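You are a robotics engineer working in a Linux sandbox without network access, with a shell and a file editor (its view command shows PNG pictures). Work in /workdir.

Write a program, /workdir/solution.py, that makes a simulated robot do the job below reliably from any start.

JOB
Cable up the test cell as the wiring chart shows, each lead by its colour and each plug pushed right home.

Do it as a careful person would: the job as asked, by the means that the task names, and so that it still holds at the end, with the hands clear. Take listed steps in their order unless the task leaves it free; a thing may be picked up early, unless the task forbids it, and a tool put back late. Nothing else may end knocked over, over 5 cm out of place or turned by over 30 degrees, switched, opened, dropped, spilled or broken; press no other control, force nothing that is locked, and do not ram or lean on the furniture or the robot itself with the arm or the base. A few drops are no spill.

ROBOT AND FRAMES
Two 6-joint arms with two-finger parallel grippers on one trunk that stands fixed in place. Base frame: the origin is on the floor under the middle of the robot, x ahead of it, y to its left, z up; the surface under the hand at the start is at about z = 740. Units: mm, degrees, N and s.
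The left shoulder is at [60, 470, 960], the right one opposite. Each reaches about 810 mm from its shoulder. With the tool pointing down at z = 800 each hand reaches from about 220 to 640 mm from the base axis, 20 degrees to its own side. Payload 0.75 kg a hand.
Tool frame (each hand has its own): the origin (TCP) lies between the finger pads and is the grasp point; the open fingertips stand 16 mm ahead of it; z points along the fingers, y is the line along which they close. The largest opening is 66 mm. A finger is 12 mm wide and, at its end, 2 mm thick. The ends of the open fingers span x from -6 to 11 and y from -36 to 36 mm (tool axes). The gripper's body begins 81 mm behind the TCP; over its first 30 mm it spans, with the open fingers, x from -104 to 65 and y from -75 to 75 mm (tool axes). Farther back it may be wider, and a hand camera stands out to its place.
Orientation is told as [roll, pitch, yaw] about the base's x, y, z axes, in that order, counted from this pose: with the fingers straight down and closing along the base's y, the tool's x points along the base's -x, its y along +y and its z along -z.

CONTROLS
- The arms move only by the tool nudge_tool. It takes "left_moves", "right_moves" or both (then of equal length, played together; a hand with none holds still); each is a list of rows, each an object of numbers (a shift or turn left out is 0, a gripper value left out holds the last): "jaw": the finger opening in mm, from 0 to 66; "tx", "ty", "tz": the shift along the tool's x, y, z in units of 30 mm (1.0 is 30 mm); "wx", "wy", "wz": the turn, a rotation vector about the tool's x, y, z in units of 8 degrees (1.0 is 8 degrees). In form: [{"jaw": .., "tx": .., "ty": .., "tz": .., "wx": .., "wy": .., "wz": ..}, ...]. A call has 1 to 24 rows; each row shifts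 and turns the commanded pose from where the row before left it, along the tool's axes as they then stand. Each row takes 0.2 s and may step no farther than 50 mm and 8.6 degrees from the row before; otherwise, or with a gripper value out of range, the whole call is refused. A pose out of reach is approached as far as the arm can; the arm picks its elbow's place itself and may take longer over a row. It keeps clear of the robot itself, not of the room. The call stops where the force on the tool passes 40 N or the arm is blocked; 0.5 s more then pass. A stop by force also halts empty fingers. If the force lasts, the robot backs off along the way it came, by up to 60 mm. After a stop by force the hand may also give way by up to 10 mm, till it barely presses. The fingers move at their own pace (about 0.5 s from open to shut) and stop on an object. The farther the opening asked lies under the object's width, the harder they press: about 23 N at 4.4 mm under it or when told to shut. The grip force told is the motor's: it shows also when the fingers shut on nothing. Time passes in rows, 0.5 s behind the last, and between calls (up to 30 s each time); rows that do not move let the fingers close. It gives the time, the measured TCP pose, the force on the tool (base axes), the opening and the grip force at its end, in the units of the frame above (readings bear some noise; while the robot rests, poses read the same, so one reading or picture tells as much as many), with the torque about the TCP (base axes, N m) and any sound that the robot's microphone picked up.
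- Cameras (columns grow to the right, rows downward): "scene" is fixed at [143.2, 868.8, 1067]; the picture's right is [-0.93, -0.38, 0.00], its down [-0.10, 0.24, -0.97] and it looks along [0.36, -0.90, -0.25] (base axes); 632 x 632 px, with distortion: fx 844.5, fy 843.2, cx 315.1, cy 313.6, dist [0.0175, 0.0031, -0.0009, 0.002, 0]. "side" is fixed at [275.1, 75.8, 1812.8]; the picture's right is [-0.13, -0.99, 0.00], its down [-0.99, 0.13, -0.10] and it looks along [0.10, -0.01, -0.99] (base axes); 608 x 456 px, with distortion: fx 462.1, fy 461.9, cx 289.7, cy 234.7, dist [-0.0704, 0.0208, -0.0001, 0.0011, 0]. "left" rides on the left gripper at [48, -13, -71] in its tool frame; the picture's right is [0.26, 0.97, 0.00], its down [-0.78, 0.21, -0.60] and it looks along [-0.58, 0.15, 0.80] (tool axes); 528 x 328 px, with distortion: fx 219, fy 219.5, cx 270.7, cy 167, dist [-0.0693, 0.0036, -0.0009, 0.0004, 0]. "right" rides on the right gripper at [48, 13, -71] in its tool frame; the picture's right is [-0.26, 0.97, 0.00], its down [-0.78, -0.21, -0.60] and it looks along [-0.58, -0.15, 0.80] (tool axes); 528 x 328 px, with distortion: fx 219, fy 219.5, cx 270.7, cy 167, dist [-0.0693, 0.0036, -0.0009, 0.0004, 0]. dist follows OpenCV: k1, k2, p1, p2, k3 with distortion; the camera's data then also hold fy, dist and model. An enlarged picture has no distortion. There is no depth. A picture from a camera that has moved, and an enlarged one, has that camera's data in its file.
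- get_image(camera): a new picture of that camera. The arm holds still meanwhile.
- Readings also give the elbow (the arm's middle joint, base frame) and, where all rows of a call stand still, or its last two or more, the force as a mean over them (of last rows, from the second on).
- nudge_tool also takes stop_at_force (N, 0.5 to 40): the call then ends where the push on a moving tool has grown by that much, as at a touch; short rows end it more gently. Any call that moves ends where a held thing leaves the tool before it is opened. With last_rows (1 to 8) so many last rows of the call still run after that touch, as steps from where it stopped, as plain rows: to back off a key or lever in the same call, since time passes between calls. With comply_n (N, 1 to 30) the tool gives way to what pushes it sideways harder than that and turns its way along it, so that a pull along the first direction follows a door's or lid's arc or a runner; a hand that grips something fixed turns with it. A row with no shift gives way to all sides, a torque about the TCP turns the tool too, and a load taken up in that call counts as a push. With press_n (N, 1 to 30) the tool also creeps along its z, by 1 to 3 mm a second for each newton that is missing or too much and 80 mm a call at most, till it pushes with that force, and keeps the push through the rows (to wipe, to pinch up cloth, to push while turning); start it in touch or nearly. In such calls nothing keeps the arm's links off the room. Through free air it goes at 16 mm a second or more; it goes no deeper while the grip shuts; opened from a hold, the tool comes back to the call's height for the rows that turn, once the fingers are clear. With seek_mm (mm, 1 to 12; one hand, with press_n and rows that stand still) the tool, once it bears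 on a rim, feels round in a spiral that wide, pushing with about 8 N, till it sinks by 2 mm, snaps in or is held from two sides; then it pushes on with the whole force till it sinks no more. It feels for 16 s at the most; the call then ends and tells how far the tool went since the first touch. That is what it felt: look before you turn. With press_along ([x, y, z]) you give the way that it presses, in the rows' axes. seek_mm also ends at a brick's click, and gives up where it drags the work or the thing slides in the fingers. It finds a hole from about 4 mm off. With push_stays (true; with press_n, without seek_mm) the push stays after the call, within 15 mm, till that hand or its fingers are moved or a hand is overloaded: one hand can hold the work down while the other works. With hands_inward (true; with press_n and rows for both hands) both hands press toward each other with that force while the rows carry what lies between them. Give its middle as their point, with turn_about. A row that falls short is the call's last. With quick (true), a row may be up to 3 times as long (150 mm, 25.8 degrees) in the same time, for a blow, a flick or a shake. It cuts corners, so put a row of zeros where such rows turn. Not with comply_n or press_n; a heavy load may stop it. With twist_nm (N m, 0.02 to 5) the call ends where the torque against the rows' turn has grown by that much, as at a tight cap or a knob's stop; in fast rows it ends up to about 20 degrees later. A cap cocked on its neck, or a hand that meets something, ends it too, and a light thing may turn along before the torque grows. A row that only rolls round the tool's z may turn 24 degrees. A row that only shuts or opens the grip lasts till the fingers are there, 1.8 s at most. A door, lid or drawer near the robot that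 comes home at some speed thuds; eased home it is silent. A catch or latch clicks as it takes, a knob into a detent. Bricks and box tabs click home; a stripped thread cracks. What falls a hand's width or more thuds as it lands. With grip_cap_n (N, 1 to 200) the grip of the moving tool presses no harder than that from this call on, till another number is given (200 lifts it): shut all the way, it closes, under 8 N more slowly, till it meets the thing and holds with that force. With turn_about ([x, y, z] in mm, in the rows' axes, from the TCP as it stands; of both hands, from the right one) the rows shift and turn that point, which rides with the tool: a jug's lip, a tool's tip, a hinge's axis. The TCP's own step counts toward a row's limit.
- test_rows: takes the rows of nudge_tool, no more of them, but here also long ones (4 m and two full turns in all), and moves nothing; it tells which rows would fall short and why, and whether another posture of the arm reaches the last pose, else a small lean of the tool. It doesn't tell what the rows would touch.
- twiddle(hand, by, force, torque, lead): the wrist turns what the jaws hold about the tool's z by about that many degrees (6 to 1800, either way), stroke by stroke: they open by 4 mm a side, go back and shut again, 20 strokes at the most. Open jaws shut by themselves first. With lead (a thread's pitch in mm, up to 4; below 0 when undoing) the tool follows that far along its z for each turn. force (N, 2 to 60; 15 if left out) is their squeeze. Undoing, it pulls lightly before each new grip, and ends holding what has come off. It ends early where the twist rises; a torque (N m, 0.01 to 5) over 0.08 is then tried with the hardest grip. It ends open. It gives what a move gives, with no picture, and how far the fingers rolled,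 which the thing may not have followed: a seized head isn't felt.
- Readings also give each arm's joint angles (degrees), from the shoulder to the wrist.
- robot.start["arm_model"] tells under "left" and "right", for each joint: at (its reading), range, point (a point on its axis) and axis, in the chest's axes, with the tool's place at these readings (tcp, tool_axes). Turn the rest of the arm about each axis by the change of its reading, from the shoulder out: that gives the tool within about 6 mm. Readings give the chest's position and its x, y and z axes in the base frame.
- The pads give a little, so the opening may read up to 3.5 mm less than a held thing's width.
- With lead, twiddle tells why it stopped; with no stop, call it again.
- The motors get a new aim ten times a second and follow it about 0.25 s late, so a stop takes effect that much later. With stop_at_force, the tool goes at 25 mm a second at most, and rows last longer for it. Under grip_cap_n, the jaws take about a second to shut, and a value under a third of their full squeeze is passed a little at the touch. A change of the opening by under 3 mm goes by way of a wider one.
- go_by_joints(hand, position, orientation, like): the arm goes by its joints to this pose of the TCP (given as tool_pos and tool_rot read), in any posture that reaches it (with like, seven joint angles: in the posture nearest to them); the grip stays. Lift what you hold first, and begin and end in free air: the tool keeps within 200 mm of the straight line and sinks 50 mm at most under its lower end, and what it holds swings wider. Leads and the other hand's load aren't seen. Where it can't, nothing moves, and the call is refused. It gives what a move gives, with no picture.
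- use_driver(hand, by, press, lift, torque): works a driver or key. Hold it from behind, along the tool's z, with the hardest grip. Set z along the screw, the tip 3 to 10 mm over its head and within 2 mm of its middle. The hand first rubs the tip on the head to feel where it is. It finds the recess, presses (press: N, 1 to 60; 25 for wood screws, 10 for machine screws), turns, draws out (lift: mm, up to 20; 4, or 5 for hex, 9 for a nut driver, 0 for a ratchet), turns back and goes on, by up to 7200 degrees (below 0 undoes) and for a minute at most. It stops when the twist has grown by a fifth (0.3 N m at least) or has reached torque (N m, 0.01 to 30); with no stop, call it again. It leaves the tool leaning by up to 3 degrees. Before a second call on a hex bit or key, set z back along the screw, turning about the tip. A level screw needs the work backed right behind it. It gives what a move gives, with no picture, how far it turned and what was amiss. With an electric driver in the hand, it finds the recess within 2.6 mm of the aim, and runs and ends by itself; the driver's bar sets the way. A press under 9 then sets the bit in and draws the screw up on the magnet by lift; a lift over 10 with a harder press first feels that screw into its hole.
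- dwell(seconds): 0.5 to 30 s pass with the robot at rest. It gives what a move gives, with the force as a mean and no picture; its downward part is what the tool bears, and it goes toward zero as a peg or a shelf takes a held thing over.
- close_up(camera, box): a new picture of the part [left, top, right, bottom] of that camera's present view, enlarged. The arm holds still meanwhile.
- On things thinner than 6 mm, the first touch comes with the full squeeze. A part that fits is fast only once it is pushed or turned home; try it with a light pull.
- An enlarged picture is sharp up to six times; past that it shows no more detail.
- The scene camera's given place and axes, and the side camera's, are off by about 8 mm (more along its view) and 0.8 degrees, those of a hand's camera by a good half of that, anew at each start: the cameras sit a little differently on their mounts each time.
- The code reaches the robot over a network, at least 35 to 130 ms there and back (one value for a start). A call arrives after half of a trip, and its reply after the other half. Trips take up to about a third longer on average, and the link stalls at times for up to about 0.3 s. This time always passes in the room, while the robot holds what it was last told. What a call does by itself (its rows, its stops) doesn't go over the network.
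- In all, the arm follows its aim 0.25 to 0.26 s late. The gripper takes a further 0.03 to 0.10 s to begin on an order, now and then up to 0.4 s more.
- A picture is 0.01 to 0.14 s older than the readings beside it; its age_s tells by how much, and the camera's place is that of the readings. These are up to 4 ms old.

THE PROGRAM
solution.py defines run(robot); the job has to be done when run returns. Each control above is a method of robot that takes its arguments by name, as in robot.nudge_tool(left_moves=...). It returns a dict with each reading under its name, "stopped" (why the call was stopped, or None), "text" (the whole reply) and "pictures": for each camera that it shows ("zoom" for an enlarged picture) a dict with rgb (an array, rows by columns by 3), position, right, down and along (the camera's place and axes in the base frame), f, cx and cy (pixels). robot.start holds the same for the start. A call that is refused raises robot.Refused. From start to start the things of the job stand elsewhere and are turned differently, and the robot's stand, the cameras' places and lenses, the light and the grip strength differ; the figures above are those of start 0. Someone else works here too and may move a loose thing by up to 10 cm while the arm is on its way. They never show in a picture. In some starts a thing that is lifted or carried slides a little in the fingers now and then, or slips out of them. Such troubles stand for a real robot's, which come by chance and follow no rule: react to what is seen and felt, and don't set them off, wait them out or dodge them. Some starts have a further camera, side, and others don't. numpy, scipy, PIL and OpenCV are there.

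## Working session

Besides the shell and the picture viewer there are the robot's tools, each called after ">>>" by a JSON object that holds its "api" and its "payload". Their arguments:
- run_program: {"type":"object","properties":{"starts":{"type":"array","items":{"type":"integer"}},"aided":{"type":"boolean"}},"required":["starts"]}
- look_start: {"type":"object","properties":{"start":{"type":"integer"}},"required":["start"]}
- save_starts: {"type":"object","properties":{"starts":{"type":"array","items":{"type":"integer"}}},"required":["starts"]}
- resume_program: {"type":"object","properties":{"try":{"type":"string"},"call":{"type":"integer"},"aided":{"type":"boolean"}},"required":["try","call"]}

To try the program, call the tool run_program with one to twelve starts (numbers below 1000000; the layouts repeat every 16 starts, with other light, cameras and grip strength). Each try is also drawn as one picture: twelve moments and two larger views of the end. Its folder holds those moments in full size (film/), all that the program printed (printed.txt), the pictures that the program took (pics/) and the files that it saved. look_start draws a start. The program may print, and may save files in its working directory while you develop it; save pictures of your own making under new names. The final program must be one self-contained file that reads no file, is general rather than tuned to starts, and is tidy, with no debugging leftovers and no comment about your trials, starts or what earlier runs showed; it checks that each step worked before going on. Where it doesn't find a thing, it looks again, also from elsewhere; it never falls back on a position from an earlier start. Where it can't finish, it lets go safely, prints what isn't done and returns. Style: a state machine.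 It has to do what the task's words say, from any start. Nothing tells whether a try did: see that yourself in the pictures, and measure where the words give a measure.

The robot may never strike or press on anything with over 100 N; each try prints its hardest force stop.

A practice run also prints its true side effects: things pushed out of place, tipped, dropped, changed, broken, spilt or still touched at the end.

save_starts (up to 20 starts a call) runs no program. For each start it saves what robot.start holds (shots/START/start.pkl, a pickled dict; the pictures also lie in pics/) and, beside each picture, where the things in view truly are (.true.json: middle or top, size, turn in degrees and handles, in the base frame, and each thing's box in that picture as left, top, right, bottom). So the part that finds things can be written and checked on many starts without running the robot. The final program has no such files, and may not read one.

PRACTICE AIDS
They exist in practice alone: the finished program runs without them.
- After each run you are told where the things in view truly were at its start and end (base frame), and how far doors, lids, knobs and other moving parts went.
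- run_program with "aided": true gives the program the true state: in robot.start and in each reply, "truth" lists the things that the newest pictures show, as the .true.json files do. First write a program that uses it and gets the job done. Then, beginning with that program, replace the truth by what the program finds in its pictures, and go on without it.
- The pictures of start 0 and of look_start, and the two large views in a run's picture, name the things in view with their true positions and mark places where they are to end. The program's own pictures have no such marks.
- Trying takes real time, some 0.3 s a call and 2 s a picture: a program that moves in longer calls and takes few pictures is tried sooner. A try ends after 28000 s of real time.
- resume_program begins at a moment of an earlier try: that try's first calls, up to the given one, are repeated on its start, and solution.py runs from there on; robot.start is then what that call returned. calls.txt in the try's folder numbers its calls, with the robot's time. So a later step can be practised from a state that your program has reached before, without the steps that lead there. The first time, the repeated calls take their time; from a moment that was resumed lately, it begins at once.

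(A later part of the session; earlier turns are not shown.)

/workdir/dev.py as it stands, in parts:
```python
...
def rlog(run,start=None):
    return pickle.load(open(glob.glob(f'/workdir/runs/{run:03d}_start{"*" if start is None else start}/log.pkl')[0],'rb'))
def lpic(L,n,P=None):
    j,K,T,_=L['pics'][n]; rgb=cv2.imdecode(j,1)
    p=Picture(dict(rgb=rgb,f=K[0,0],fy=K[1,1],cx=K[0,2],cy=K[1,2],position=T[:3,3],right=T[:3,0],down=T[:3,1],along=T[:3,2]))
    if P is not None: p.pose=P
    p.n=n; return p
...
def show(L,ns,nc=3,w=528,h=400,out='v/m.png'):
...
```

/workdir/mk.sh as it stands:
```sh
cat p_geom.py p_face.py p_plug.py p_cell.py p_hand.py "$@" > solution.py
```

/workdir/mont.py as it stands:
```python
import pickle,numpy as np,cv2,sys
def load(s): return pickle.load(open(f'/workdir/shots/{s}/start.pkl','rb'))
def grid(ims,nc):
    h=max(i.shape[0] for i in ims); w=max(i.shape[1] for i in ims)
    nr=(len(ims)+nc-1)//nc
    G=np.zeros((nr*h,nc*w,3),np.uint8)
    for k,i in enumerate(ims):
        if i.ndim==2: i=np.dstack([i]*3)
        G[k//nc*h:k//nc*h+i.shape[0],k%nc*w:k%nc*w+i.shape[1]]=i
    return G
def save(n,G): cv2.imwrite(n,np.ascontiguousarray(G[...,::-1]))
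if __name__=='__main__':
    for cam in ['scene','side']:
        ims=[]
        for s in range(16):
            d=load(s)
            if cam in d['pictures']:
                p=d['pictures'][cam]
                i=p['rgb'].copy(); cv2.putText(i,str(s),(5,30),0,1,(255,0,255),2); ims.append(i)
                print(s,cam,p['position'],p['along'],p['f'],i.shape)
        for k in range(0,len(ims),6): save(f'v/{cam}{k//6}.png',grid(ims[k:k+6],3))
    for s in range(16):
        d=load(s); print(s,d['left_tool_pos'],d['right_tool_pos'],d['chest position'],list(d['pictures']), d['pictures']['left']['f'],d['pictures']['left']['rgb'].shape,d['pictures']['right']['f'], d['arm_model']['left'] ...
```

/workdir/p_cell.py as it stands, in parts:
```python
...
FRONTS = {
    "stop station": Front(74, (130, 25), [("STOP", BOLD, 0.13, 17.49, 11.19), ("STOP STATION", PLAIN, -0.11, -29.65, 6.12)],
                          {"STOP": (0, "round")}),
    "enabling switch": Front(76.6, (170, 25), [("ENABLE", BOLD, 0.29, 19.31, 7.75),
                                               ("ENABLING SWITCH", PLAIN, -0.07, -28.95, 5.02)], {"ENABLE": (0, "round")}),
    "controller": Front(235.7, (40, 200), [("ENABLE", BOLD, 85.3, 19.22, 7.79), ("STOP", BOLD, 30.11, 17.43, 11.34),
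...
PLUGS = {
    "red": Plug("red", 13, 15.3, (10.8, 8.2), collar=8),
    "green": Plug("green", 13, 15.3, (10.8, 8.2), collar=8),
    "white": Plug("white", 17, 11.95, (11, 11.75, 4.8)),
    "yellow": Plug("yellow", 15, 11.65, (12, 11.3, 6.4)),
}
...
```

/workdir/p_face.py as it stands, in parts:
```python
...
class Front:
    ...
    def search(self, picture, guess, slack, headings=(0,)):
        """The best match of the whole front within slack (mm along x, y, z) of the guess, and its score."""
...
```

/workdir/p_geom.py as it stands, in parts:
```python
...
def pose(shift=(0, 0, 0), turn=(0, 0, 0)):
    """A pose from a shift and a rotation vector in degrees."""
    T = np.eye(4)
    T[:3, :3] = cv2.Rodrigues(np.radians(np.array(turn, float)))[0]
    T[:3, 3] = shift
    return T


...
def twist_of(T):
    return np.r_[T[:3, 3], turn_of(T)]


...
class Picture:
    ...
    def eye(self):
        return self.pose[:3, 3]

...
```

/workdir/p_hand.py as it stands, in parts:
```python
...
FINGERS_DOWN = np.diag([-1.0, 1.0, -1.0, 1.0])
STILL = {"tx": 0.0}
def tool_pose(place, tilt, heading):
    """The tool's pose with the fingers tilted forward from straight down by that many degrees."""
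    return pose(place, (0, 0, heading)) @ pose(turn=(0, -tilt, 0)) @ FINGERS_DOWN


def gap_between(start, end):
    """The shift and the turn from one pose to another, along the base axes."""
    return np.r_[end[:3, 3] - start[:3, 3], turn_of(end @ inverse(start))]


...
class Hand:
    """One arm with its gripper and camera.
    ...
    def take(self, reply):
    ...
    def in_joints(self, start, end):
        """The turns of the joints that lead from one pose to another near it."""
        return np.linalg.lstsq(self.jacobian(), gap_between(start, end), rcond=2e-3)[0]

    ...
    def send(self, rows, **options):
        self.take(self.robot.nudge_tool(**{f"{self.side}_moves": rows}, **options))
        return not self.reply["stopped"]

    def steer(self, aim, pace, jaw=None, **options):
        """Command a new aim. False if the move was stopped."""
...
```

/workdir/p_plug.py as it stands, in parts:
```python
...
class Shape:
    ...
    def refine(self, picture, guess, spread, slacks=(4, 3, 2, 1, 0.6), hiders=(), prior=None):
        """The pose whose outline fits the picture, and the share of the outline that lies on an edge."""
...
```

View /workdir/v/m.png

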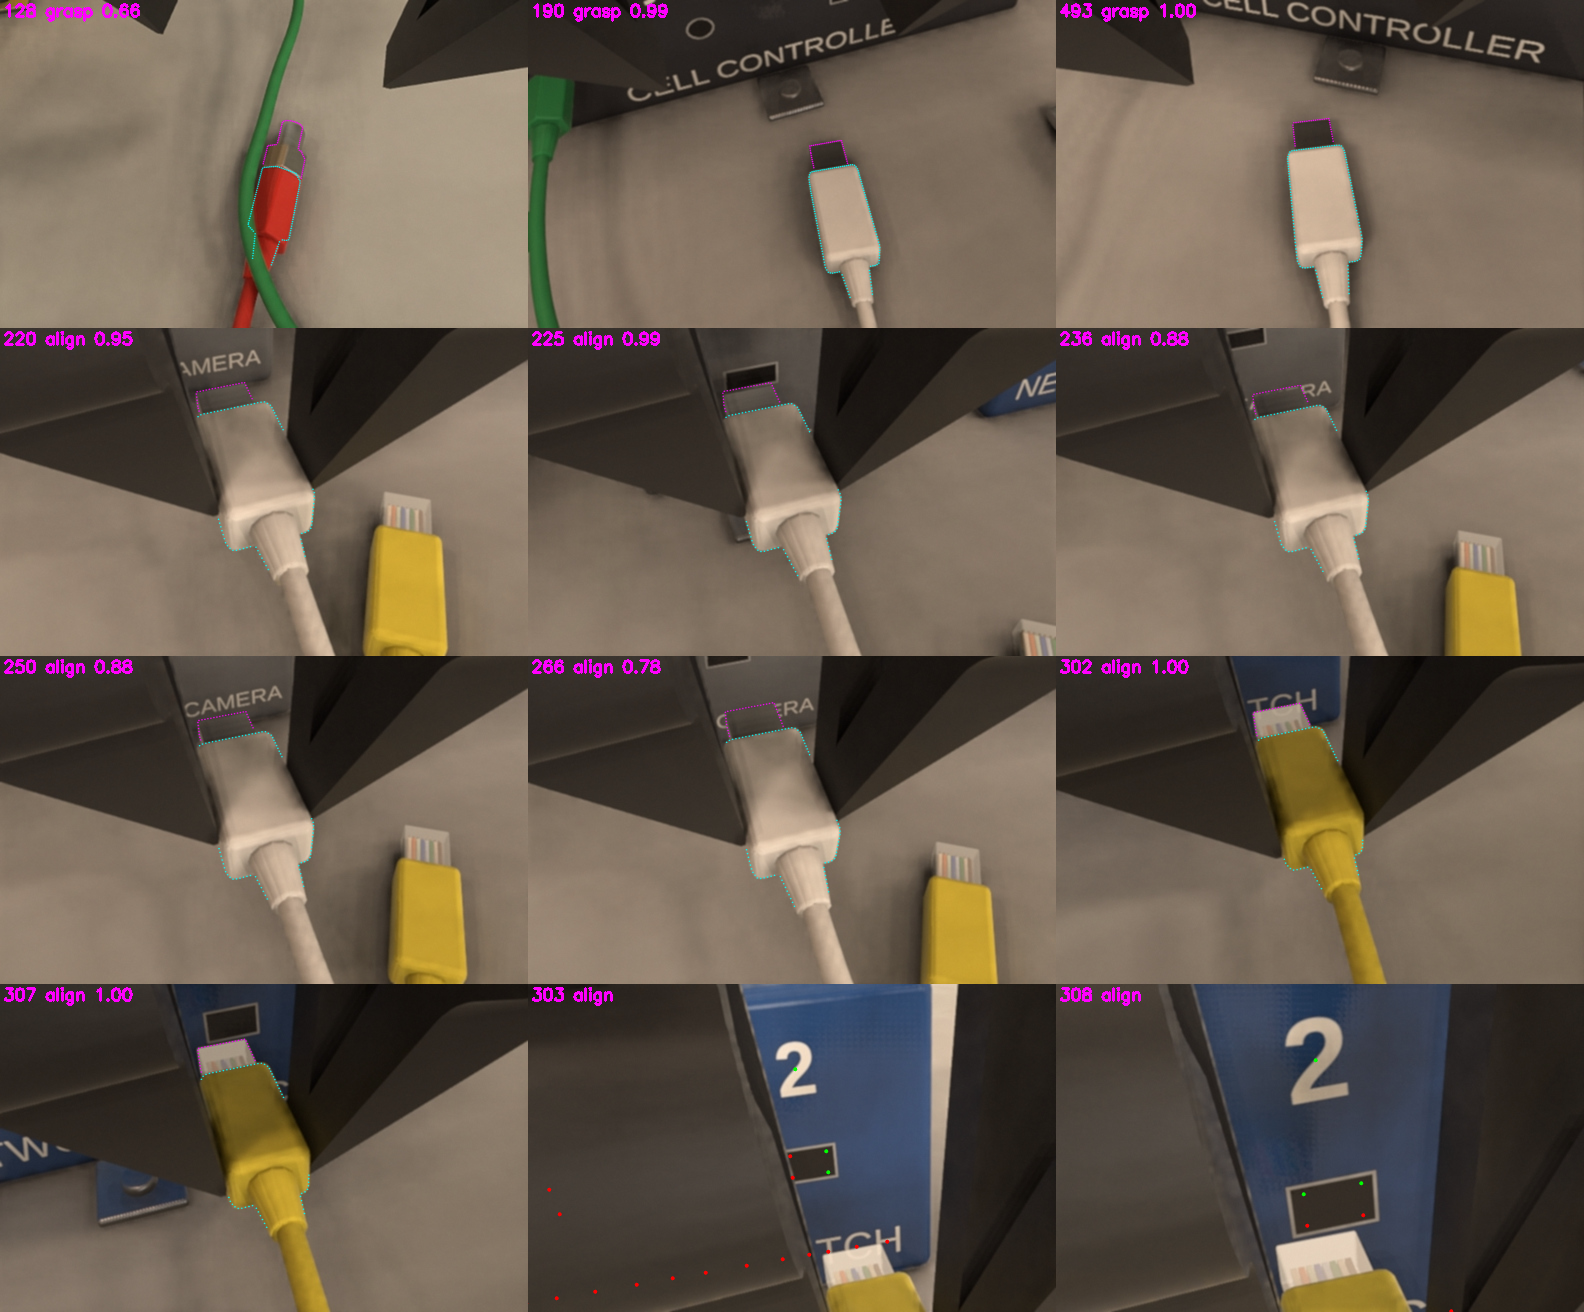

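```bash
cd /workdir; python - <<'E'
exec(open('dev.py').read())
L=rlog(15)
for s in L['steps']:
    side,n,target,tool,read,aim,J,F,play,sag,st=s
    if 176<=n<=232 or 20<n<40: print(n,st[:5],'read',read[:3,3].round(),'aim-read',gap_between(read,aim).round(1),'sag',sag.round(1),'play',play.round(1))
E
```

```text
21 surve read [401.  65. 838.] aim-read [ 2.1 -1.6 -2.9  0.1 -0.1  0.3] sag [-0.1 -0.  -0.3 -0.1  0.   0.2] play [0.1 0.7 0.3 0.1 0.2 0.2]
23 surve read [462.  61. 804.] aim-read [-0.7 -2.  -2.6 -0.2  0.1 -0.3] sag [ 0.1 -0.3  0.1  0.1 -0.4 -0. ] play [0.1 0.7 0.3 0.1 0.2 0.2]
25 find read [463.  60. 829.] aim-read [ 1.  -3.4 16.3 -1.6 -1.1 -0.2] sag [ 0.1 -1.1  0.9  0.  -0.8  0.1] play [0.1 0.7 0.3 0.1 0.2 0.2]
26 find read [375. 158. 956.] aim-read [-1.1 -0.1  4.7 -0.5 -0.4 -0.2] sag [ 0.1 -0.3  0.1  0.1 -0.3 -0.2] play [0.1 0.7 0.3 0.1 0.2 0.2]
28 grasp read [507. 174. 828.] aim-read [-0.8 -0.4 -0.1  0.  -0.2 -0.2] sag [ 0.2 -0.7  0.5 -0.3 -0.5  0.2] play [0.1 0.7 0.3 0.1 0.2 0.2]
30 grasp read [498. 172. 782.] aim-read [-4.6  1.7 -6.   0.7  0.3 -0.6] sag [ 0.2 -0.5  0.6 -0.4 -0.4  0.2] play [0.1 0.7 0.3 0.1 0.2 0.2]
31 grasp read [495. 173. 779.] aim-read [-4.1  2.5 -5.7  0.7  0.4 -0. ] sag [ 0.1 -0.4  0.4 -0.4 -0.4  0.6] play [0.1 0.7 0.3 0.1 0.2 0.2]
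33 grasp read [495. 172. 766.] aim-read [ 2.   0.1 -1.7 -0.3 -0.1  0.3] sag [-0.  -0.4  0.2 -0.2 -0.3  0.3] play [0.1 0.7 0.4 0.2 0.2 0.2]
34 grasp read [496. 173. 759.] aim-read [ 2.  -0.2 -2.8 -0.1 -0.3  0.2] sag [ 0.  -0.2  0.2 -0.4 -0.3  0.4] play [0.1 0.7 0.4 0.2 0.2 0.2]
37 carry read [494. 174. 792.] aim-read [ 3.5 -1.4 12.  -0.7 -1.3 -0.2] sag [ 0.  -0.6  0.6 -0.4 -0.4  0.1] play [0.1 0.7 0.4 0.2 0.2 0.2]
38 carry read [472. 210. 799.] aim-read [-0.7 -1.7  7.4 -0.4 -0.8 -0.3] sag [ 0.  -0.5  0.3 -0.1 -0.2  0.1] play [0.1 0.7 0.4 0.2 0.2 0.2]
39 align read [486. 206. 795.] aim-read [ 1.7  0.7 -2.5  0.1 -0.   0.1] sag [ 0.  -0.4  0.2 -0.3 -0.3  0.2] play [0.1 0.8 0.5 0.1 0.1 0.1]
176 surve read [ 402. -347.  831.] aim-read [ 5.3 -0.3  7.5 -0.2 -1.2 -0. ] sag [ 0.  -0.  -0.3 -1.1  0.3  0.8] play [0.1 0.7 0.3 0.1 0.2 0.2]
177 surve read [ 381. -199.  837.] aim-read [ 1.8 -0.1 -1.3 -0.2 -0.3  0.1] sag [-0.1 -0.3  0.1 -0.6 -0.2  0.3] play [0.1 0.7 0.3 0.1 0.2 0.2]
179 surve read [ 426. -203.  804.] aim-read [ 1.4  1.  -3.  -0.2 -0.   0.4] sag [ 0.1 -0.1 -0.  -0.4 -0.3  0. ] play [0.1 0.7 0.3 0.1 0.2 0.2]
181 surve read [ 428. -201.  830.] aim-read [ 2.   1.5 10.3  0.7 -1.   0.3] sag [ 0.1 -0.6  0.4 -0.3 -0.2 -0. ] play [0.1 0.7 0.3 0.1 0.2 0.2]
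182 surve read [395. -57. 839.] aim-read [ 0.8  0.5 -2.5 -0.2 -0.3 -0.3] sag [ 0.  -0.3  0.1 -0.3 -0.1  0.4] play [0.1 0.7 0.3 0.1 0.2 0.2]
184 surve read [446. -60. 802.] aim-read [-0.6  2.1 -2.5 -0.1  0.2  0.1] sag [ 0.2 -0.1 -0.3 -0.1  0.1  0.1] play [0.1 0.7 0.3 0.1 0.2 0.2]
186 find read [446. -58. 829.] aim-read [ 1.9  3.7 14.5  1.3 -1.   0.3] sag [ 0.  -0.7  0.3 -0.1 -0.3  0. ] play [0.1 0.7 0.3 0.1 0.2 0.2]
187 find read [ 338. -126.  953.] aim-read [-0.1 -2.7  5.6  0.3 -0.2  0.1] sag [-0.2 -0.4  0.1  0.1 -0.1 -0.4] play [0.1 0.7 0.3 0.1 0.2 0.2]
189 grasp read [466.  -3. 826.] aim-read [ 2.6 -0.3  3.   0.5 -0.   0.3] sag [-0.2 -1.2  0.9  0.2 -0.7 -0.3] play [0.1 0.7 0.3 0.1 0.2 0.2]
191 grasp read [465.  -4. 816.] aim-read [ -8.6 -14.6 -51.8  -3.2   3.6  -7. ] sag [-0.2  3.8 -1.   0.4  1.2  3.3] play [0.1 0.7 0.  0.1 0.  1.3]
192 grasp read [461. -10. 801.] aim-read [-12.2 -17.6 -78.2  -5.    4.9  -9.4] sag [-0.2  8.9 -8.1  0.6  5.5  5.9] play [0.1 0.  0.  0.1 0.  1.3]
193 grasp read [460. -10. 796.] aim-read [-15.3 -17.9 -82.8  -5.6   5.5 -11.3] sag [ -0.2  13.  -13.2   0.8   8.6   7.2] play [0.1 1.3 1.3 0.1 1.3 1.3]
194 grasp read [458. -15. 786.] aim-read [-18.  -20.3 -96.4  -7.2   6.8 -12.6] sag [ -0.1  17.6 -18.8   0.8  12.5   7.9] play [0.1 0.  0.  0.1 0.  1.3]
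196 find read [453. -22. 826.] aim-read [-11.3 -12.4 -81.5  -6.7   5.9 -12.6] sag [ -0.1  16.1 -16.2   0.9  11.6  10.7] play [0.1 0.  0.  0.1 0.  1.3]
197 find read [ 351. -118.  933.] aim-read [-17.6  25.3 -67.1  -6.5   6.3 -12.6] sag [  2.7  14.5 -10.5   1.8   9.3  11.7] play [0.1 0.  0.  0.1 0.  1.3]
198 find read [341. -87. 962.] aim-read [ -6.5  31.6 -77.8  -7.3   6.9 -12.4] sag [  2.1  16.4 -11.7   2.2   9.3  12.5] play [0.1 0.  0.  0.1 0.  1.3]
199 find read [343. -80. 951.] aim-read [ -4.9  29.1 -78.8  -6.8   7.  -12.8] sag [  2.   16.7 -12.2   2.7   9.   11. ] play [0.1 0.  0.  0.1 0.  0.5]
201 grasp read [453. -53. 843.] aim-read [-19.3 -10.1 -91.4  -7.1   7.  -12.7] sag [ 1.1 13.3 -7.6  1.2  7.5 12.1] play [0.1 0.  0.  0.1 0.  0.5]
202 grasp read [448. -90. 810.] aim-read [-25.8  -9.9 -73.5  -6.3   5.8 -12.5] sag [ 1.4 10.4 -4.5  0.8  6.2 12.2] play [0.1 0.  0.  0.1 0.  0.5]
203 grasp read [442. -97. 826.] aim-read [-25.7  -5.  -73.   -6.1   5.7 -12.3] sag [ 1.6 10.  -3.9  0.6  5.8 12.4] play [0.2 0.  0.  0.1 0.  0.5]
205 grasp read [443. -86. 796.] aim-read [-29.6 -10.  -87.1  -6.8   6.5 -12. ] sag [ 1.6 10.8 -3.8  0.4  5.3 13.1] play [0.2 0.  0.  0.1 0.  0.5]
206 grasp read [446. -87. 787.] aim-read [-33.4 -16.9 -89.4  -7.6   6.9 -13. ] sag [ 1.8 10.8 -3.7  0.3  5.5 13.2] play [0.1 0.  0.  0.1 0.  0.6]
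207 grasp read [442. -90. 783.] aim-read [-34.1 -13.3 -84.3  -7.4   6.8 -12.3] sag [ 1.9 10.7 -3.5  0.4  5.8 12.7] play [0.1 0.  0.1 0.1 0.  0.6]
208 grasp read [440. -91. 781.] aim-read [-34.6 -13.1 -82.3  -7.3   6.8 -12.4] sag [ 1.9 10.6 -3.5  0.7  6.  13.2] play [0.1 0.  0.1 0.1 0.1 0.3]
210 grasp read [440. -90. 773.] aim-read [-33.1 -15.7 -86.1  -6.9   6.8 -12.9] sag [ 1.8 10.6 -3.1  0.7  5.5 13.1] play [0.2 0.  0.  0.1 0.4 0.2]
211 grasp read [441. -90. 762.] aim-read [-34.1 -16.7 -85.8  -6.8   6.6 -12.4] sag [ 1.8 10.4 -2.7  0.7  5.  12.8] play [0.2 0.  0.  0.1 0.4 0.2]
214 carry read [ 422. -100.  802.] aim-read [-30.9  -5.  -70.7  -6.7   6.5 -12.4] sag [ 1.9 10.1 -4.1  1.3  6.  12.9] play [0.2 0.  0.  0.1 0.4 0.2]
215 carry read [ 443. -200.  808.] aim-read [-50.2  -6.7 -63.3  -6.7   5.8 -12.2] sag [ 4.4  7.1  1.5 -3.   4.3 18.3] play [0.2 0.  0.  0.1 0.4 0.2]
216 align read [ 444. -197.  805.] aim-read [-55.5  -9.3 -75.3  -7.4   7.3 -12.3] sag [ 4.7  7.3  2.7 -3.9  4.2 18.9] play [0.3 0.2 0.  0.1 0.4 0.6]
217 align read [ 438. -202.  793.] aim-read [-56.9  -9.  -72.1  -7.6   7.2 -12.3] sag [ 4.8  7.4  2.6 -3.9  4.6 19. ] play [0.3 0.2 0.  0.1 0.4 0.6]
218 align read [ 434. -206.  790.] aim-read [-56.4  -7.5 -65.7  -7.6   6.9 -12.3] sag [ 4.9  7.3  2.2 -3.5  4.7 18.8] play [0.3 0.2 0.  0.1 0.4 0.6]
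219 align read [ 432. -208.  790.] aim-read [-53.   -3.6 -61.6  -6.8   6.  -12.2] sag [ 5.   7.2  2.1 -3.5  4.2 18.6] play [0.3 0.2 0.  0.1 0.4 0.6]
222 align read [ 454. -203.  801.] aim-read [-51.3 -12.7 -72.7  -7.3   7.1 -12.7] sag [ 4.4  7.1  2.9 -3.4  3.3 18.9] play [0.3 0.2 0.  0.1 0.4 0.6]
224 align read [ 468. -202.  798.] aim-read [-53.8 -14.9 -74.2  -7.3   6.8 -12.6] sag [ 4.2  6.4  4.4 -4.   1.9 19.3] play [0.3 0.2 0.  0.1 0.4 0.6]
227 align read [ 473. -203.  795.] aim-read [-54.3 -17.2 -73.5  -7.4   6.7 -12.7] sag [ 3.7  5.7  5.5 -3.7  0.8 18.8] play [0.3 0.2 0.  0.1 0.4 0.6]
228 align read [ 477. -203.  796.] aim-read [-52.3 -17.6 -72.6  -7.4   6.2 -12.5] sag [ 3.6  5.3  5.9 -4.2  0.9 18.9] play [0.3 0.2 0.  0.1 0.4 0.6]
231 withd read [ 467. -210.  788.] aim-read [-58.4  -7.4 -63.   -6.6   5.8 -12.3] sag [ 4.   5.1  5.7 -3.8  1.5 18.6] play [0.5 0.3 0.  0.  0.4 0.4]
232 align read [ 432. -209.  794.] aim-read [-56.6  -0.4 -60.7  -6.7   6.3 -12. ] sag [ 4.8  6.2  3.4 -2.7  3.1 18.4] play [0.5 0.3 0.  0.  0.4 0.4]
```

```bash
cd /workdir; python - <<'E'
exec(open('dev.py').read())
L=rlog(15)
C=L['fronts']['right']['controller']; F=FRONTS['controller']
print(twist_of(C))
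for n in (188,190,200,493,626):
    p=lpic(L,n)
    T,q=F.search(p,C,(30,30,30),(-4,0,4))
    T2,m=F.refine(p,T,(10,10,10,3,3,3),(4,2,1,.7))
    print(n,round(q,2),twist_of(T2),len(m),p.eye)
ks=[k for t,n,k in L['log'] if t=='plug' and k['pic']['n'] in(190,493)]
for k in ks:
    p=lpic(L,k['pic']['n']); P=PLUGS['white']
    print(twist_of(k['guess']),twist_of(k['T']),'dist',np.linalg.norm(k['T'][:3,3]-p.eye),p.f,p.size)
E
```

```text
[533.09 -15.35 780.     0.     0.    -8.17]
188 0.5 [530.39 -14.51 779.42  -0.07  -0.24  -8.03] 23 [ 269.44 -102.39 1005.45]
190 0.3 [522.93 -25.16 760.92  -2.3    2.12  -7.63] 16 [403.18  21.39 885.7 ]
200 0.59 [531.64 -14.78 778.9   -0.01   0.22  -7.95] 27 [ 275.02  -54.21 1004.24]
493 0.26 [530.66 -14.83 778.1    0.7    0.17  -7.44] 9 [408.45 -17.05 881.02]
626 0.31 [531.69 -14.9  778.32  -0.    -0.04  -8.3 ] 11 [389.57 -24.71 853.93]
[464.39 -20.49 745.98   0.     0.   -18.17] [469.21 -22.86 728.81  -4.17   3.69 -15.95] dist 175.87841120641016 451.2 [528 328]
[482.27  -4.77 745.98   0.     0.    11.83] [479.39  -4.44 745.38   0.04   3.36  14.32] dist 153.58412216277443 462.1 [528 328]
```

```bash
cd /workdir; cat > probe.py <<'E'

import time
np.set_printoptions(linewidth=200,suppress=True,precision=2)
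def rpy(T): return Rotation.from_matrix((T@FINGERS_DOWN)[:3,:3]).as_euler('xyz',degrees=True).tolist()
def fk(H,q):
    T=np.eye(4);c=H.chain
    for p,a,an in zip(c['point'],c['axis'],q-np.array(c['at'])):
        T=T@pose(p,np.multiply(a,an))@pose(np.negative(p))
    E=pose(c['tcp']); u,_,v=np.linalg.svd(np.array(c['tool_axes']).T); E[:3,:3]=u@v
    return pose((0,0,960))@T@E
def run(robot):
    H=Hand(robot,'right')
    def st(tag,T,t0,q0):
        e=[l for l in H.reply['text'].split('\n') if not l.startswith(('left_','right_','chest','time','left joints','right joints'))]
        print(tag,H.reply['time'],f'real {time.time()-t0:.1f}','lag',gap_between(H.read,T),'jointlag',H.in_joints(H.read,T),'went',(H.joints-q0)[[0,1,3,4,5,6]],'fk',gap_between(H.read,fk(H,H.joints))[:3],e,H.reply['stopped'])
    def gj(T):
        t0=time.time(); q0=H.joints
        try: H.take(robot.go_by_joints(hand='right',position=T[:3,3].tolist(),orientation=rpy(T),like=H.joints.tolist()))
        except robot.Refused as e: print('refused',e); return
        H.aim=T; st('go',T,t0,q0)
        t0=time.time(); q0=H.joints
        H.send([STILL]); st('   still',T,t0,q0)
    gj(tool_pose((350,-250,900),15,0))
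    gj(tool_pose((450,-40,830),25,-8))
    gj(tool_pose((455,-40,828),25,-8))
    gj(tool_pose((460,-40,820),25,-8))
    gj(tool_pose((460,-40,820),25,-8))
    t0=time.time(); q0=H.joints; T=tool_pose((470,-40,810),25,-8); H.steer(T,5); st('nudge',T,t0,q0)
    gj(tool_pose((380,-330,830),15,-30))
    gj(tool_pose((380,-330,800),15,-30))
    gj(tool_pose((330,-330,1000),0,0))
    gj(tool_pose((520,40,830),15,0))
    gj(tool_pose((300,-200,900),15,100))
    r=robot.test_rows(right_moves=[{'tz':10.0}]); print(r)
E
sh mk.sh probe.py
```

```text
(no output)
```

>>> {"api": "run_program", "payload": {"starts": [0]}}

```text
start 0: the program ran to its end; ended at 22 s after 21 calls; force stops 0; side effects: none; picture: runs/016_start0/film.png
truly, at the start (base frame, mm): red lead middle [357.0, 366.0, 743.0]; red plug middle [487.0, 315.0, 747.0], turned -130.0 degrees; red plug middle [429.0, 246.0, 747.0], turned -130.0 degrees; green lead middle [361.0, 183.0, 743.0]; green plug middle [500.0, 170.0, 747.0], turned -114.0 degrees; green plug middle [464.0, 88.0, 747.0], turned -114.0 degrees; white lead middle [326.0, -5.0, 743.0]; white plug middle [466.0, 1.0, 746.0], turned -106.0 degrees; white plug middle [441.0, -85.0, 746.0], turned -106.0 degrees; yellow lead middle [278.0, -182.0, 743.0]; yellow plug middle [410.0, -228.0, 746.0], turned -128.0 degrees; yellow plug middle [355.0, -299.0, 746.0], turned -128.0 degrees
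truly, at the end (base frame, mm): red lead middle [357.0, 366.0, 743.0]; red plug middle [487.0, 315.0, 747.0], turned -130.0 degrees; red plug middle [429.0, 246.0, 747.0], turned -130.0 degrees; green lead middle [361.0, 183.0, 743.0]; green plug middle [500.0, 170.0, 747.0], turned -114.0 degrees; green plug middle [464.0, 88.0, 747.0], turned -114.0 degrees; white lead middle [326.0, -5.0, 743.0]; white plug middle [466.0, 1.0, 746.0], turned -106.0 degrees; white plug middle [441.0, -85.0, 746.0], turned -106.0 degrees; yellow lead middle [278.0, -182.0, 743.0]; yellow plug middle [410.0, -228.0, 746.0], turned -128.0 degrees; yellow plug middle [355.0, -299.0, 746.0], turned -128.0 degrees
  0.21  0.03] went [0. 0. 0. 0. 0. 0.] fk [0.14 0.04 0.05] [] None
go 7.6 real 0.5 lag [ 5.8   4.3   9.4   1.15 -0.96 -0.02] jointlag [-0.2  -0.32 -1.11 -0.13 -0.11 -0.09] went [-0.3  1.3 -0.8  0.  -0.1 -0.1] fk [-0.08  0.33  0.08] [] None
   still 8.4 real 0.5 lag [ 5.5   3.9   9.5   1.06 -0.95 -0.06] jointlag [-0.18 -0.36 -1.04 -0.17 -0.03 -0.04] went [ 0.   0.  -0.1  0.   0.  -0.1] fk [-0.08  0.36  0.72] [] None
go 9.2 real 0.5 lag [ 5.4   3.8   9.5   1.08 -0.85 -0.06] jointlag [-0.21 -0.38 -1.04 -0.05 -0.   -0.14] went [ 0.   0.1  0.   0.  -0.1  0. ] fk [-0.2   0.37 -0.25] [] None
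   still 10.0 real 0.5 lag [ 5.3   3.5   9.3   1.08 -0.85 -0.06] jointlag [-0.22 -0.42 -0.91 -0.07 -0.09 -0.1 ] went [0. 0. 0. 0. 0. 0.] fk [-0.3   0.07 -0.45] [] None
nudge 11.4 real 0.8 lag [ 5.    4.4   8.8   1.17 -0.86 -0.12] jointlag [-0.14 -0.29 -1.05 -0.03 -0.1   0.03] went [-0.9  2.1 -2.3  0.  -0.1 -0.9] fk [-0.02  0.2   0.32] [] None
go 13.5 real 2.2 lag [ 2.9   1.1   8.3   0.87 -1.41 -0.32] jointlag [-0.09 -1.51  0.22 -0.17 -0.29  0.45] went [-22.5 -38.5  63.8   4.2 -20.6   4.1] fk [-0.35 -0.1  -0.24] [] None
   still 14.3 real 0.6 lag [ 3.2   1.2   8.3   0.95 -1.46 -0.3 ] jointlag [-0.13 -1.5   0.21 -0.14 -0.39  0.38] went [ 0.  -0.1  0.   0.  -0.1  0. ] fk [0.39 0.39 0.37] [] None
go 15.2 real 0.6 lag [ 0.7  -0.5   0.    0.19 -0.45 -0.1 ] jointlag [-0.09 -0.11  0.28 -0.54 -0.56  0.6 ] went [-0.1  3.4  0.9 -2.8 -5.   3.7] fk [ 0.27 -0.17  0.22] [] None
   still 16.0 real 0.5 lag [ 0.8  -0.4   0.4   0.19 -0.45 -0.1 ] jointlag [-0.08 -0.16  0.24 -0.49 -0.48  0.55] went [ 0.   0.1  0.1 -0.1 -0.1  0. ] fk [-0.16 -0.45 -0.29] [] None
go 17.6 real 0.9 lag [ 2.2   1.2  10.6   1.2  -1.4   0.29] jointlag [-0.25 -1.22 -0.84  0.4   0.26 -0.64] went [ -3.4 -24.1 -14.   24.1  44.3 -53.1] fk [0.06 0.25 0.21] [] None
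   still 18.4 real 1.5 lag [ 2.2   1.1  10.3   1.1  -1.4   0.29] jointlag [-0.21 -1.18 -0.82  0.31  0.25 -0.58] went [0.  0.  0.  0.1 0.1 0. ] fk [-0.4   0.29 -0.08] [] None
refused it found no way there; nothing moved
go 20.6 real 1.2 lag [-0.7   2.    1.1   0.56 -0.3   0.3 ] jointlag [ 0.19 -0.23  0.15  0.41 -0.43 -0.45] went [ 13.5  12.    6.2  16.4 -26.2 -96. ] fk [-0.27 -0.2  -0.31] [] None
   still 21.4 real 0.5 lag [ 0.    2.    1.8   0.56 -0.3   0.3 ] jointlag [ 0.11 -0.22 -0.02  0.38 -0.26 -0.48] went [ 0.1  0.   0.1  0.1 -0.1  0. ] fk [-0.35  0.21 -0.  ] [] None
{'stopped': None, 'text': 'every row is in reach', 'every row is in reach': '', 'pictures': {}}
```

```bash
cd /workdir; cat runs/016_start0/printed.txt | cut -c1-220
```

```text
go 1.6 real 0.9 lag [ 1.5   1.1   8.4   0.87 -1.4   0.22] jointlag [ 0.12 -1.43  0.21 -0.48 -0.37  0.25] went [ -8.9  -9.8  41.5 -13.5 -41.3  -0.3] fk [0.2  0.16 0.41] [] None
   still 2.4 real 0.5 lag [ 1.1   1.8   8.4   1.07 -1.1   0.07] jointlag [ 0.07 -1.37  0.07  0.01 -0.23  0.04] went [ 0.   0.   0.1 -0.4 -0.1  0.3] fk [0.32 0.07 0.17] [] None
go 4.3 real 1.0 lag [ 3.6   4.3   8.9   0.66 -1.2  -0.13] jointlag [ 0.16 -0.28 -0.99 -0.71  0.25  0.51] went [ 12.5  42.9 -54.2 -11.5  11.9  23.1] fk [0.15 0.14 0.28] [] None
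   still 5.1 real 0.5 lag [ 2.5   4.5   8.3   0.81 -0.82 -0.18] jointlag [ 0.14 -0.28 -0.97 -0.24  0.28  0.33] went [ 0.   0.1 -0.1 -0.5  0.   0.2] fk [ 0.45  0.01 -0.18] [] None
go 5.9 real 1.5 lag [ 4.2   2.9   8.7   0.82 -0.72 -0.28] jointlag [-0.13 -0.34 -0.97 -0.09  0.28  0.08] went [-0.2  0.8 -1.1  0.1  0.1 -0.3] fk [ 0.44 -0.06  0.05] [] None
   still 6.8 real 0.5 lag [ 3.9   3.    8.7   0.82 -0.72 -0.18] jointlag [-0.11 -0.39 -0.88 -0.09  0.21  0.03] went [0. 0. 0. 0. 0. 0.] fk [0.14 0.04 0.05] [] None
go 7.6 real 0.5 lag [ 5.8   4.3   9.4   1.15 -0.96 -0.02] jointlag [-0.2  -0.32 -1.11 -0.13 -0.11 -0.09] went [-0.3  1.3 -0.8  0.  -0.1 -0.1] fk [-0.08  0.33  0.08] [] None
   still 8.4 real 0.5 lag [ 5.5   3.9   9.5   1.06 -0.95 -0.06] jointlag [-0.18 -0.36 -1.04 -0.17 -0.03 -0.04] went [ 0.   0.  -0.1  0.   0.  -0.1] fk [-0.08  0.36  0.72] [] None
go 9.2 real 0.5 lag [ 5.4   3.8   9.5   1.08 -0.85 -0.06] jointlag [-0.21 -0.38 -1.04 -0.05 -0.   -0.14] went [ 0.   0.1  0.   0.  -0.1  0. ] fk [-0.2   0.37 -0.25] [] None
   still 10.0 real 0.5 lag [ 5.3   3.5   9.3   1.08 -0.85 -0.06] jointlag [-0.22 -0.42 -0.91 -0.07 -0.09 -0.1 ] went [0. 0. 0. 0. 0. 0.] fk [-0.3   0.07 -0.45] [] None
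nudge 11.4 real 0.8 lag [ 5.    4.4   8.8   1.17 -0.86 -0.12] jointlag [-0.14 -0.29 -1.05 -0.03 -0.1   0.03] went [-0.9  2.1 -2.3  0.  -0.1 -0.9] fk [-0.02  0.2   0.32] [] None
go 13.5 real 2.2 lag [ 2.9   1.1   8.3   0.87 -1.41 -0.32] jointlag [-0.09 -1.51  0.22 -0.17 -0.29  0.45] went [-22.5 -38.5  63.8   4.2 -20.6   4.1] fk [-0.35 -0.1  -0.24] [] None
   still 14.3 real 0.6 lag [ 3.2   1.2   8.3   0.95 -1.46 -0.3 ] jointlag [-0.13 -1.5   0.21 -0.14 -0.39  0.38] went [ 0.  -0.1  0.   0.  -0.1  0. ] fk [0.39 0.39 0.37] [] None
go 15.2 real 0.6 lag [ 0.7  -0.5   0.    0.19 -0.45 -0.1 ] jointlag [-0.09 -0.11  0.28 -0.54 -0.56  0.6 ] went [-0.1  3.4  0.9 -2.8 -5.   3.7] fk [ 0.27 -0.17  0.22] [] None
   still 16.0 real 0.5 lag [ 0.8  -0.4   0.4   0.19 -0.45 -0.1 ] jointlag [-0.08 -0.16  0.24 -0.49 -0.48  0.55] went [ 0.   0.1  0.1 -0.1 -0.1  0. ] fk [-0.16 -0.45 -0.29] [] None
go 17.6 real 0.9 lag [ 2.2   1.2  10.6   1.2  -1.4   0.29] jointlag [-0.25 -1.22 -0.84  0.4   0.26 -0.64] went [ -3.4 -24.1 -14.   24.1  44.3 -53.1] fk [0.06 0.25 0.21] [] None
   still 18.4 real 1.5 lag [ 2.2   1.1  10.3   1.1  -1.4   0.29] jointlag [-0.21 -1.18 -0.82  0.31  0.25 -0.58] went [0.  0.  0.  0.1 0.1 0. ] fk [-0.4   0.29 -0.08] [] None
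refused it found no way there; nothing moved
go 20.6 real 1.2 lag [-0.7   2.    1.1   0.56 -0.3   0.3 ] jointlag [ 0.19 -0.23  0.15  0.41 -0.43 -0.45] went [ 13.5  12.    6.2  16.4 -26.2 -96. ] fk [-0.27 -0.2  -0.31] [] None
   still 21.4 real 0.5 lag [ 0.    2.    1.8   0.56 -0.3   0.3 ] jointlag [ 0.11 -0.22 -0.02  0.38 -0.26 -0.48] went [ 0.1  0.   0.1  0.1 -0.1  0. ] fk [-0.35  0.21 -0.  ] [] None
{'stopped': None, 'text': 'every row is in reach', 'every row is in reach': '', 'pictures': {}}
```

```bash
cd /workdir; sed -n 952,990p runs/015_start0/printed.txt | cut -c1-170; python - <<'E'
exec(open('dev.py').read())
L=rlog(15)
show(L,[n for n in sorted(L['pics']) if 747<n<780],3)
E
```

```text
[747] find red  t=583.7
   [749] sightings [([-120.0, 230.0], -30, 1.23)]
[749] grasp red ('controller', 'STOP') t=894.7
   [750] step to [429. 250. 832.] miss [ 3.63 -3.42 -0.83  0.75  0.28  0.24] F [-5.2  2.7  2.3] 50.0
   [751] sightings [([-125.0, 228.0], -30, 1.26), ([-174.0, 256.0], 150, 0.82)]
   [751] plug 0.97 [436.06 238.28 745.36   2.21   1.45 -38.17] in hand [-10.02  -5.1  -71.58   1.18   1.36  -1.06]
   [752] step to [421. 249. 781.] miss [ 6.24 -2.32 -1.2  -0.33  0.23  0.33] F [ 1.1 -1.2  2.7] 25.9
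   [753] step to [421. 249. 781.] miss [-0.76  0.18 -1.7   0.31  0.07 -0.33] F [ 7.  -4.9 -4.2] 25.9
   [754] plug 0.96 [437.53 237.35 745.57   2.44   1.72 -38.3 ] in hand [  3.29  -0.11 -19.88  -0.08   0.08   0.19]
   [755] step to [423. 248. 769.] miss [ 2.   -1.36  1.08 -0.12 -0.25  0.2 ] F [-4.4  3.8  1.7] 25.9
   [756] step to [423. 248. 760.] miss [ 1.71 -1.44  1.28  0.01 -0.24 -0.58] F [ 1.3 -0.6  3.8] 26.1
   [757] plug 0.89 [438.46 238.5  748.8   -6.36  -0.04 -36.3 ] in hand [-2.29  0.87  0.45 -7.81 -4.27  2.46]
   [758] step to [424. 251. 761.] miss [ 0.64 -3.18  0.94 -0.18 -0.23 -0.09] F [ 5.1 -3.6 -4.3] 25.9
   [759] plug 0.91 [436.69 236.49 748.02  -9.07  -0.78 -36.72] in hand [-2.76 -0.17 -2.13 -2.3  -1.22 -0.37]
   [760] step to [422. 250. 760.] miss [ 1.8  -1.59  2.69 -0.41 -0.2  -0.09] F [ 5.1 -3.8 -1.5] 25.9
   [761] plug 0.98 [436.16 235.65 747.79 -13.     0.71 -36.87] in hand [-2.6  -0.28 -2.78 -3.92  0.56  0.06]
   [762] step to [422. 250. 760.] miss [ 1.45 -0.66  2.26 -0.33 -0.19  0.39] F [-9.4  5.2 16. ] 25.2
   [763] jaw 0 11.9 F [-5.5  3.2 12.6]
[763] carry red  t=913.8
   [764] step to [425. 249. 820.] miss [-6.59  1.51 -5.56  0.    0.49 -0.3 ] F [ 6.  -3.  -5.3] 11.9
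   [765] step to [450.  36. 820.] miss [-4.37  4.44  0.41  1.    1.12 -0.28] F [-7.7  9.8  0.7] 11.9
[765] align red  t=919.2
   [766] step to [465.  34. 795.] miss [ 1.03  1.75  1.78  0.55 -0.72  0.71] F [-7.8  9.   1.4] 11.9
   [767] plug 0.96 [483.43  34.   779.14  -0.82   3.46  -6.2 ] in hand [-1.94  0.12 -3.64 -1.91  4.66  0.42]
   [768] front controller [ 0.76  0.98  0.15 -0.4   0.94  0.04] 4 / 46
   [769] step to [486.  31. 798.] miss [ 0.99 -1.43  1.84 -0.06 -0.32  0.14] F [ 0.1 -0.4  1.8] 11.9
   [770] front controller [-0.21 -1.04  0.27  0.   -0.21 -0.04] 4 / 46
   [771] step to [498.  29. 798.] miss [ 0.88  0.86  0.28  0.13 -0.25  0.15] F [-9.8 11.5  0.8] 11.9
   [772] plug 0.91 [516.16  28.16 781.21  -0.1    1.16  -7.25] in hand [-2.25  0.05 -3.27 -2.12  5.47  0.37]
   [773] front controller [-0.  0.  0.  0. -0.  0.] 0 / 46
   [774] step to [504.  28. 797.] miss [-1.18  0.52 -0.23  0.18  0.35 -0.03] F [-8.3 11.1  1.6] 11.9
   [775] step to [508.  28. 797.] miss [ 1.15 -0.6   1.51 -0.01 -0.12 -0.06] F [-10.8  12.5   1. ] 11.9
[775] push red ('controller', 'STOP') t=928.0
   [776] {'press_n': 5} F [-16.1  17.4   3.5] gap 11.9 [] ('nose', array([ 6.06, -1.07, -0.64]))
   [777] {'press_n': 15} F [-16.   14.2   8.2] gap 12.0 ['left hand out of reach, approached as far as the arm can: row 4 (row 4: joint 2 at its end (1 is at the shoulder
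   [778] {'press_n': 1} F [-19.2  18.8   5.4] gap 12.0 [] ('nose', array([12.77, -1.95, -2.4 ]))
[778] release red  t=932.9
   [779] jaw 29 29.1 F [ 1.  -1.8  1.1]
   [780] step to [521.  25. 841.] miss [ 3.32  3.4  -3.49 -0.71 -0.67 -0.61] F [ 13.7 -14.1  -2.4] 29.1
```

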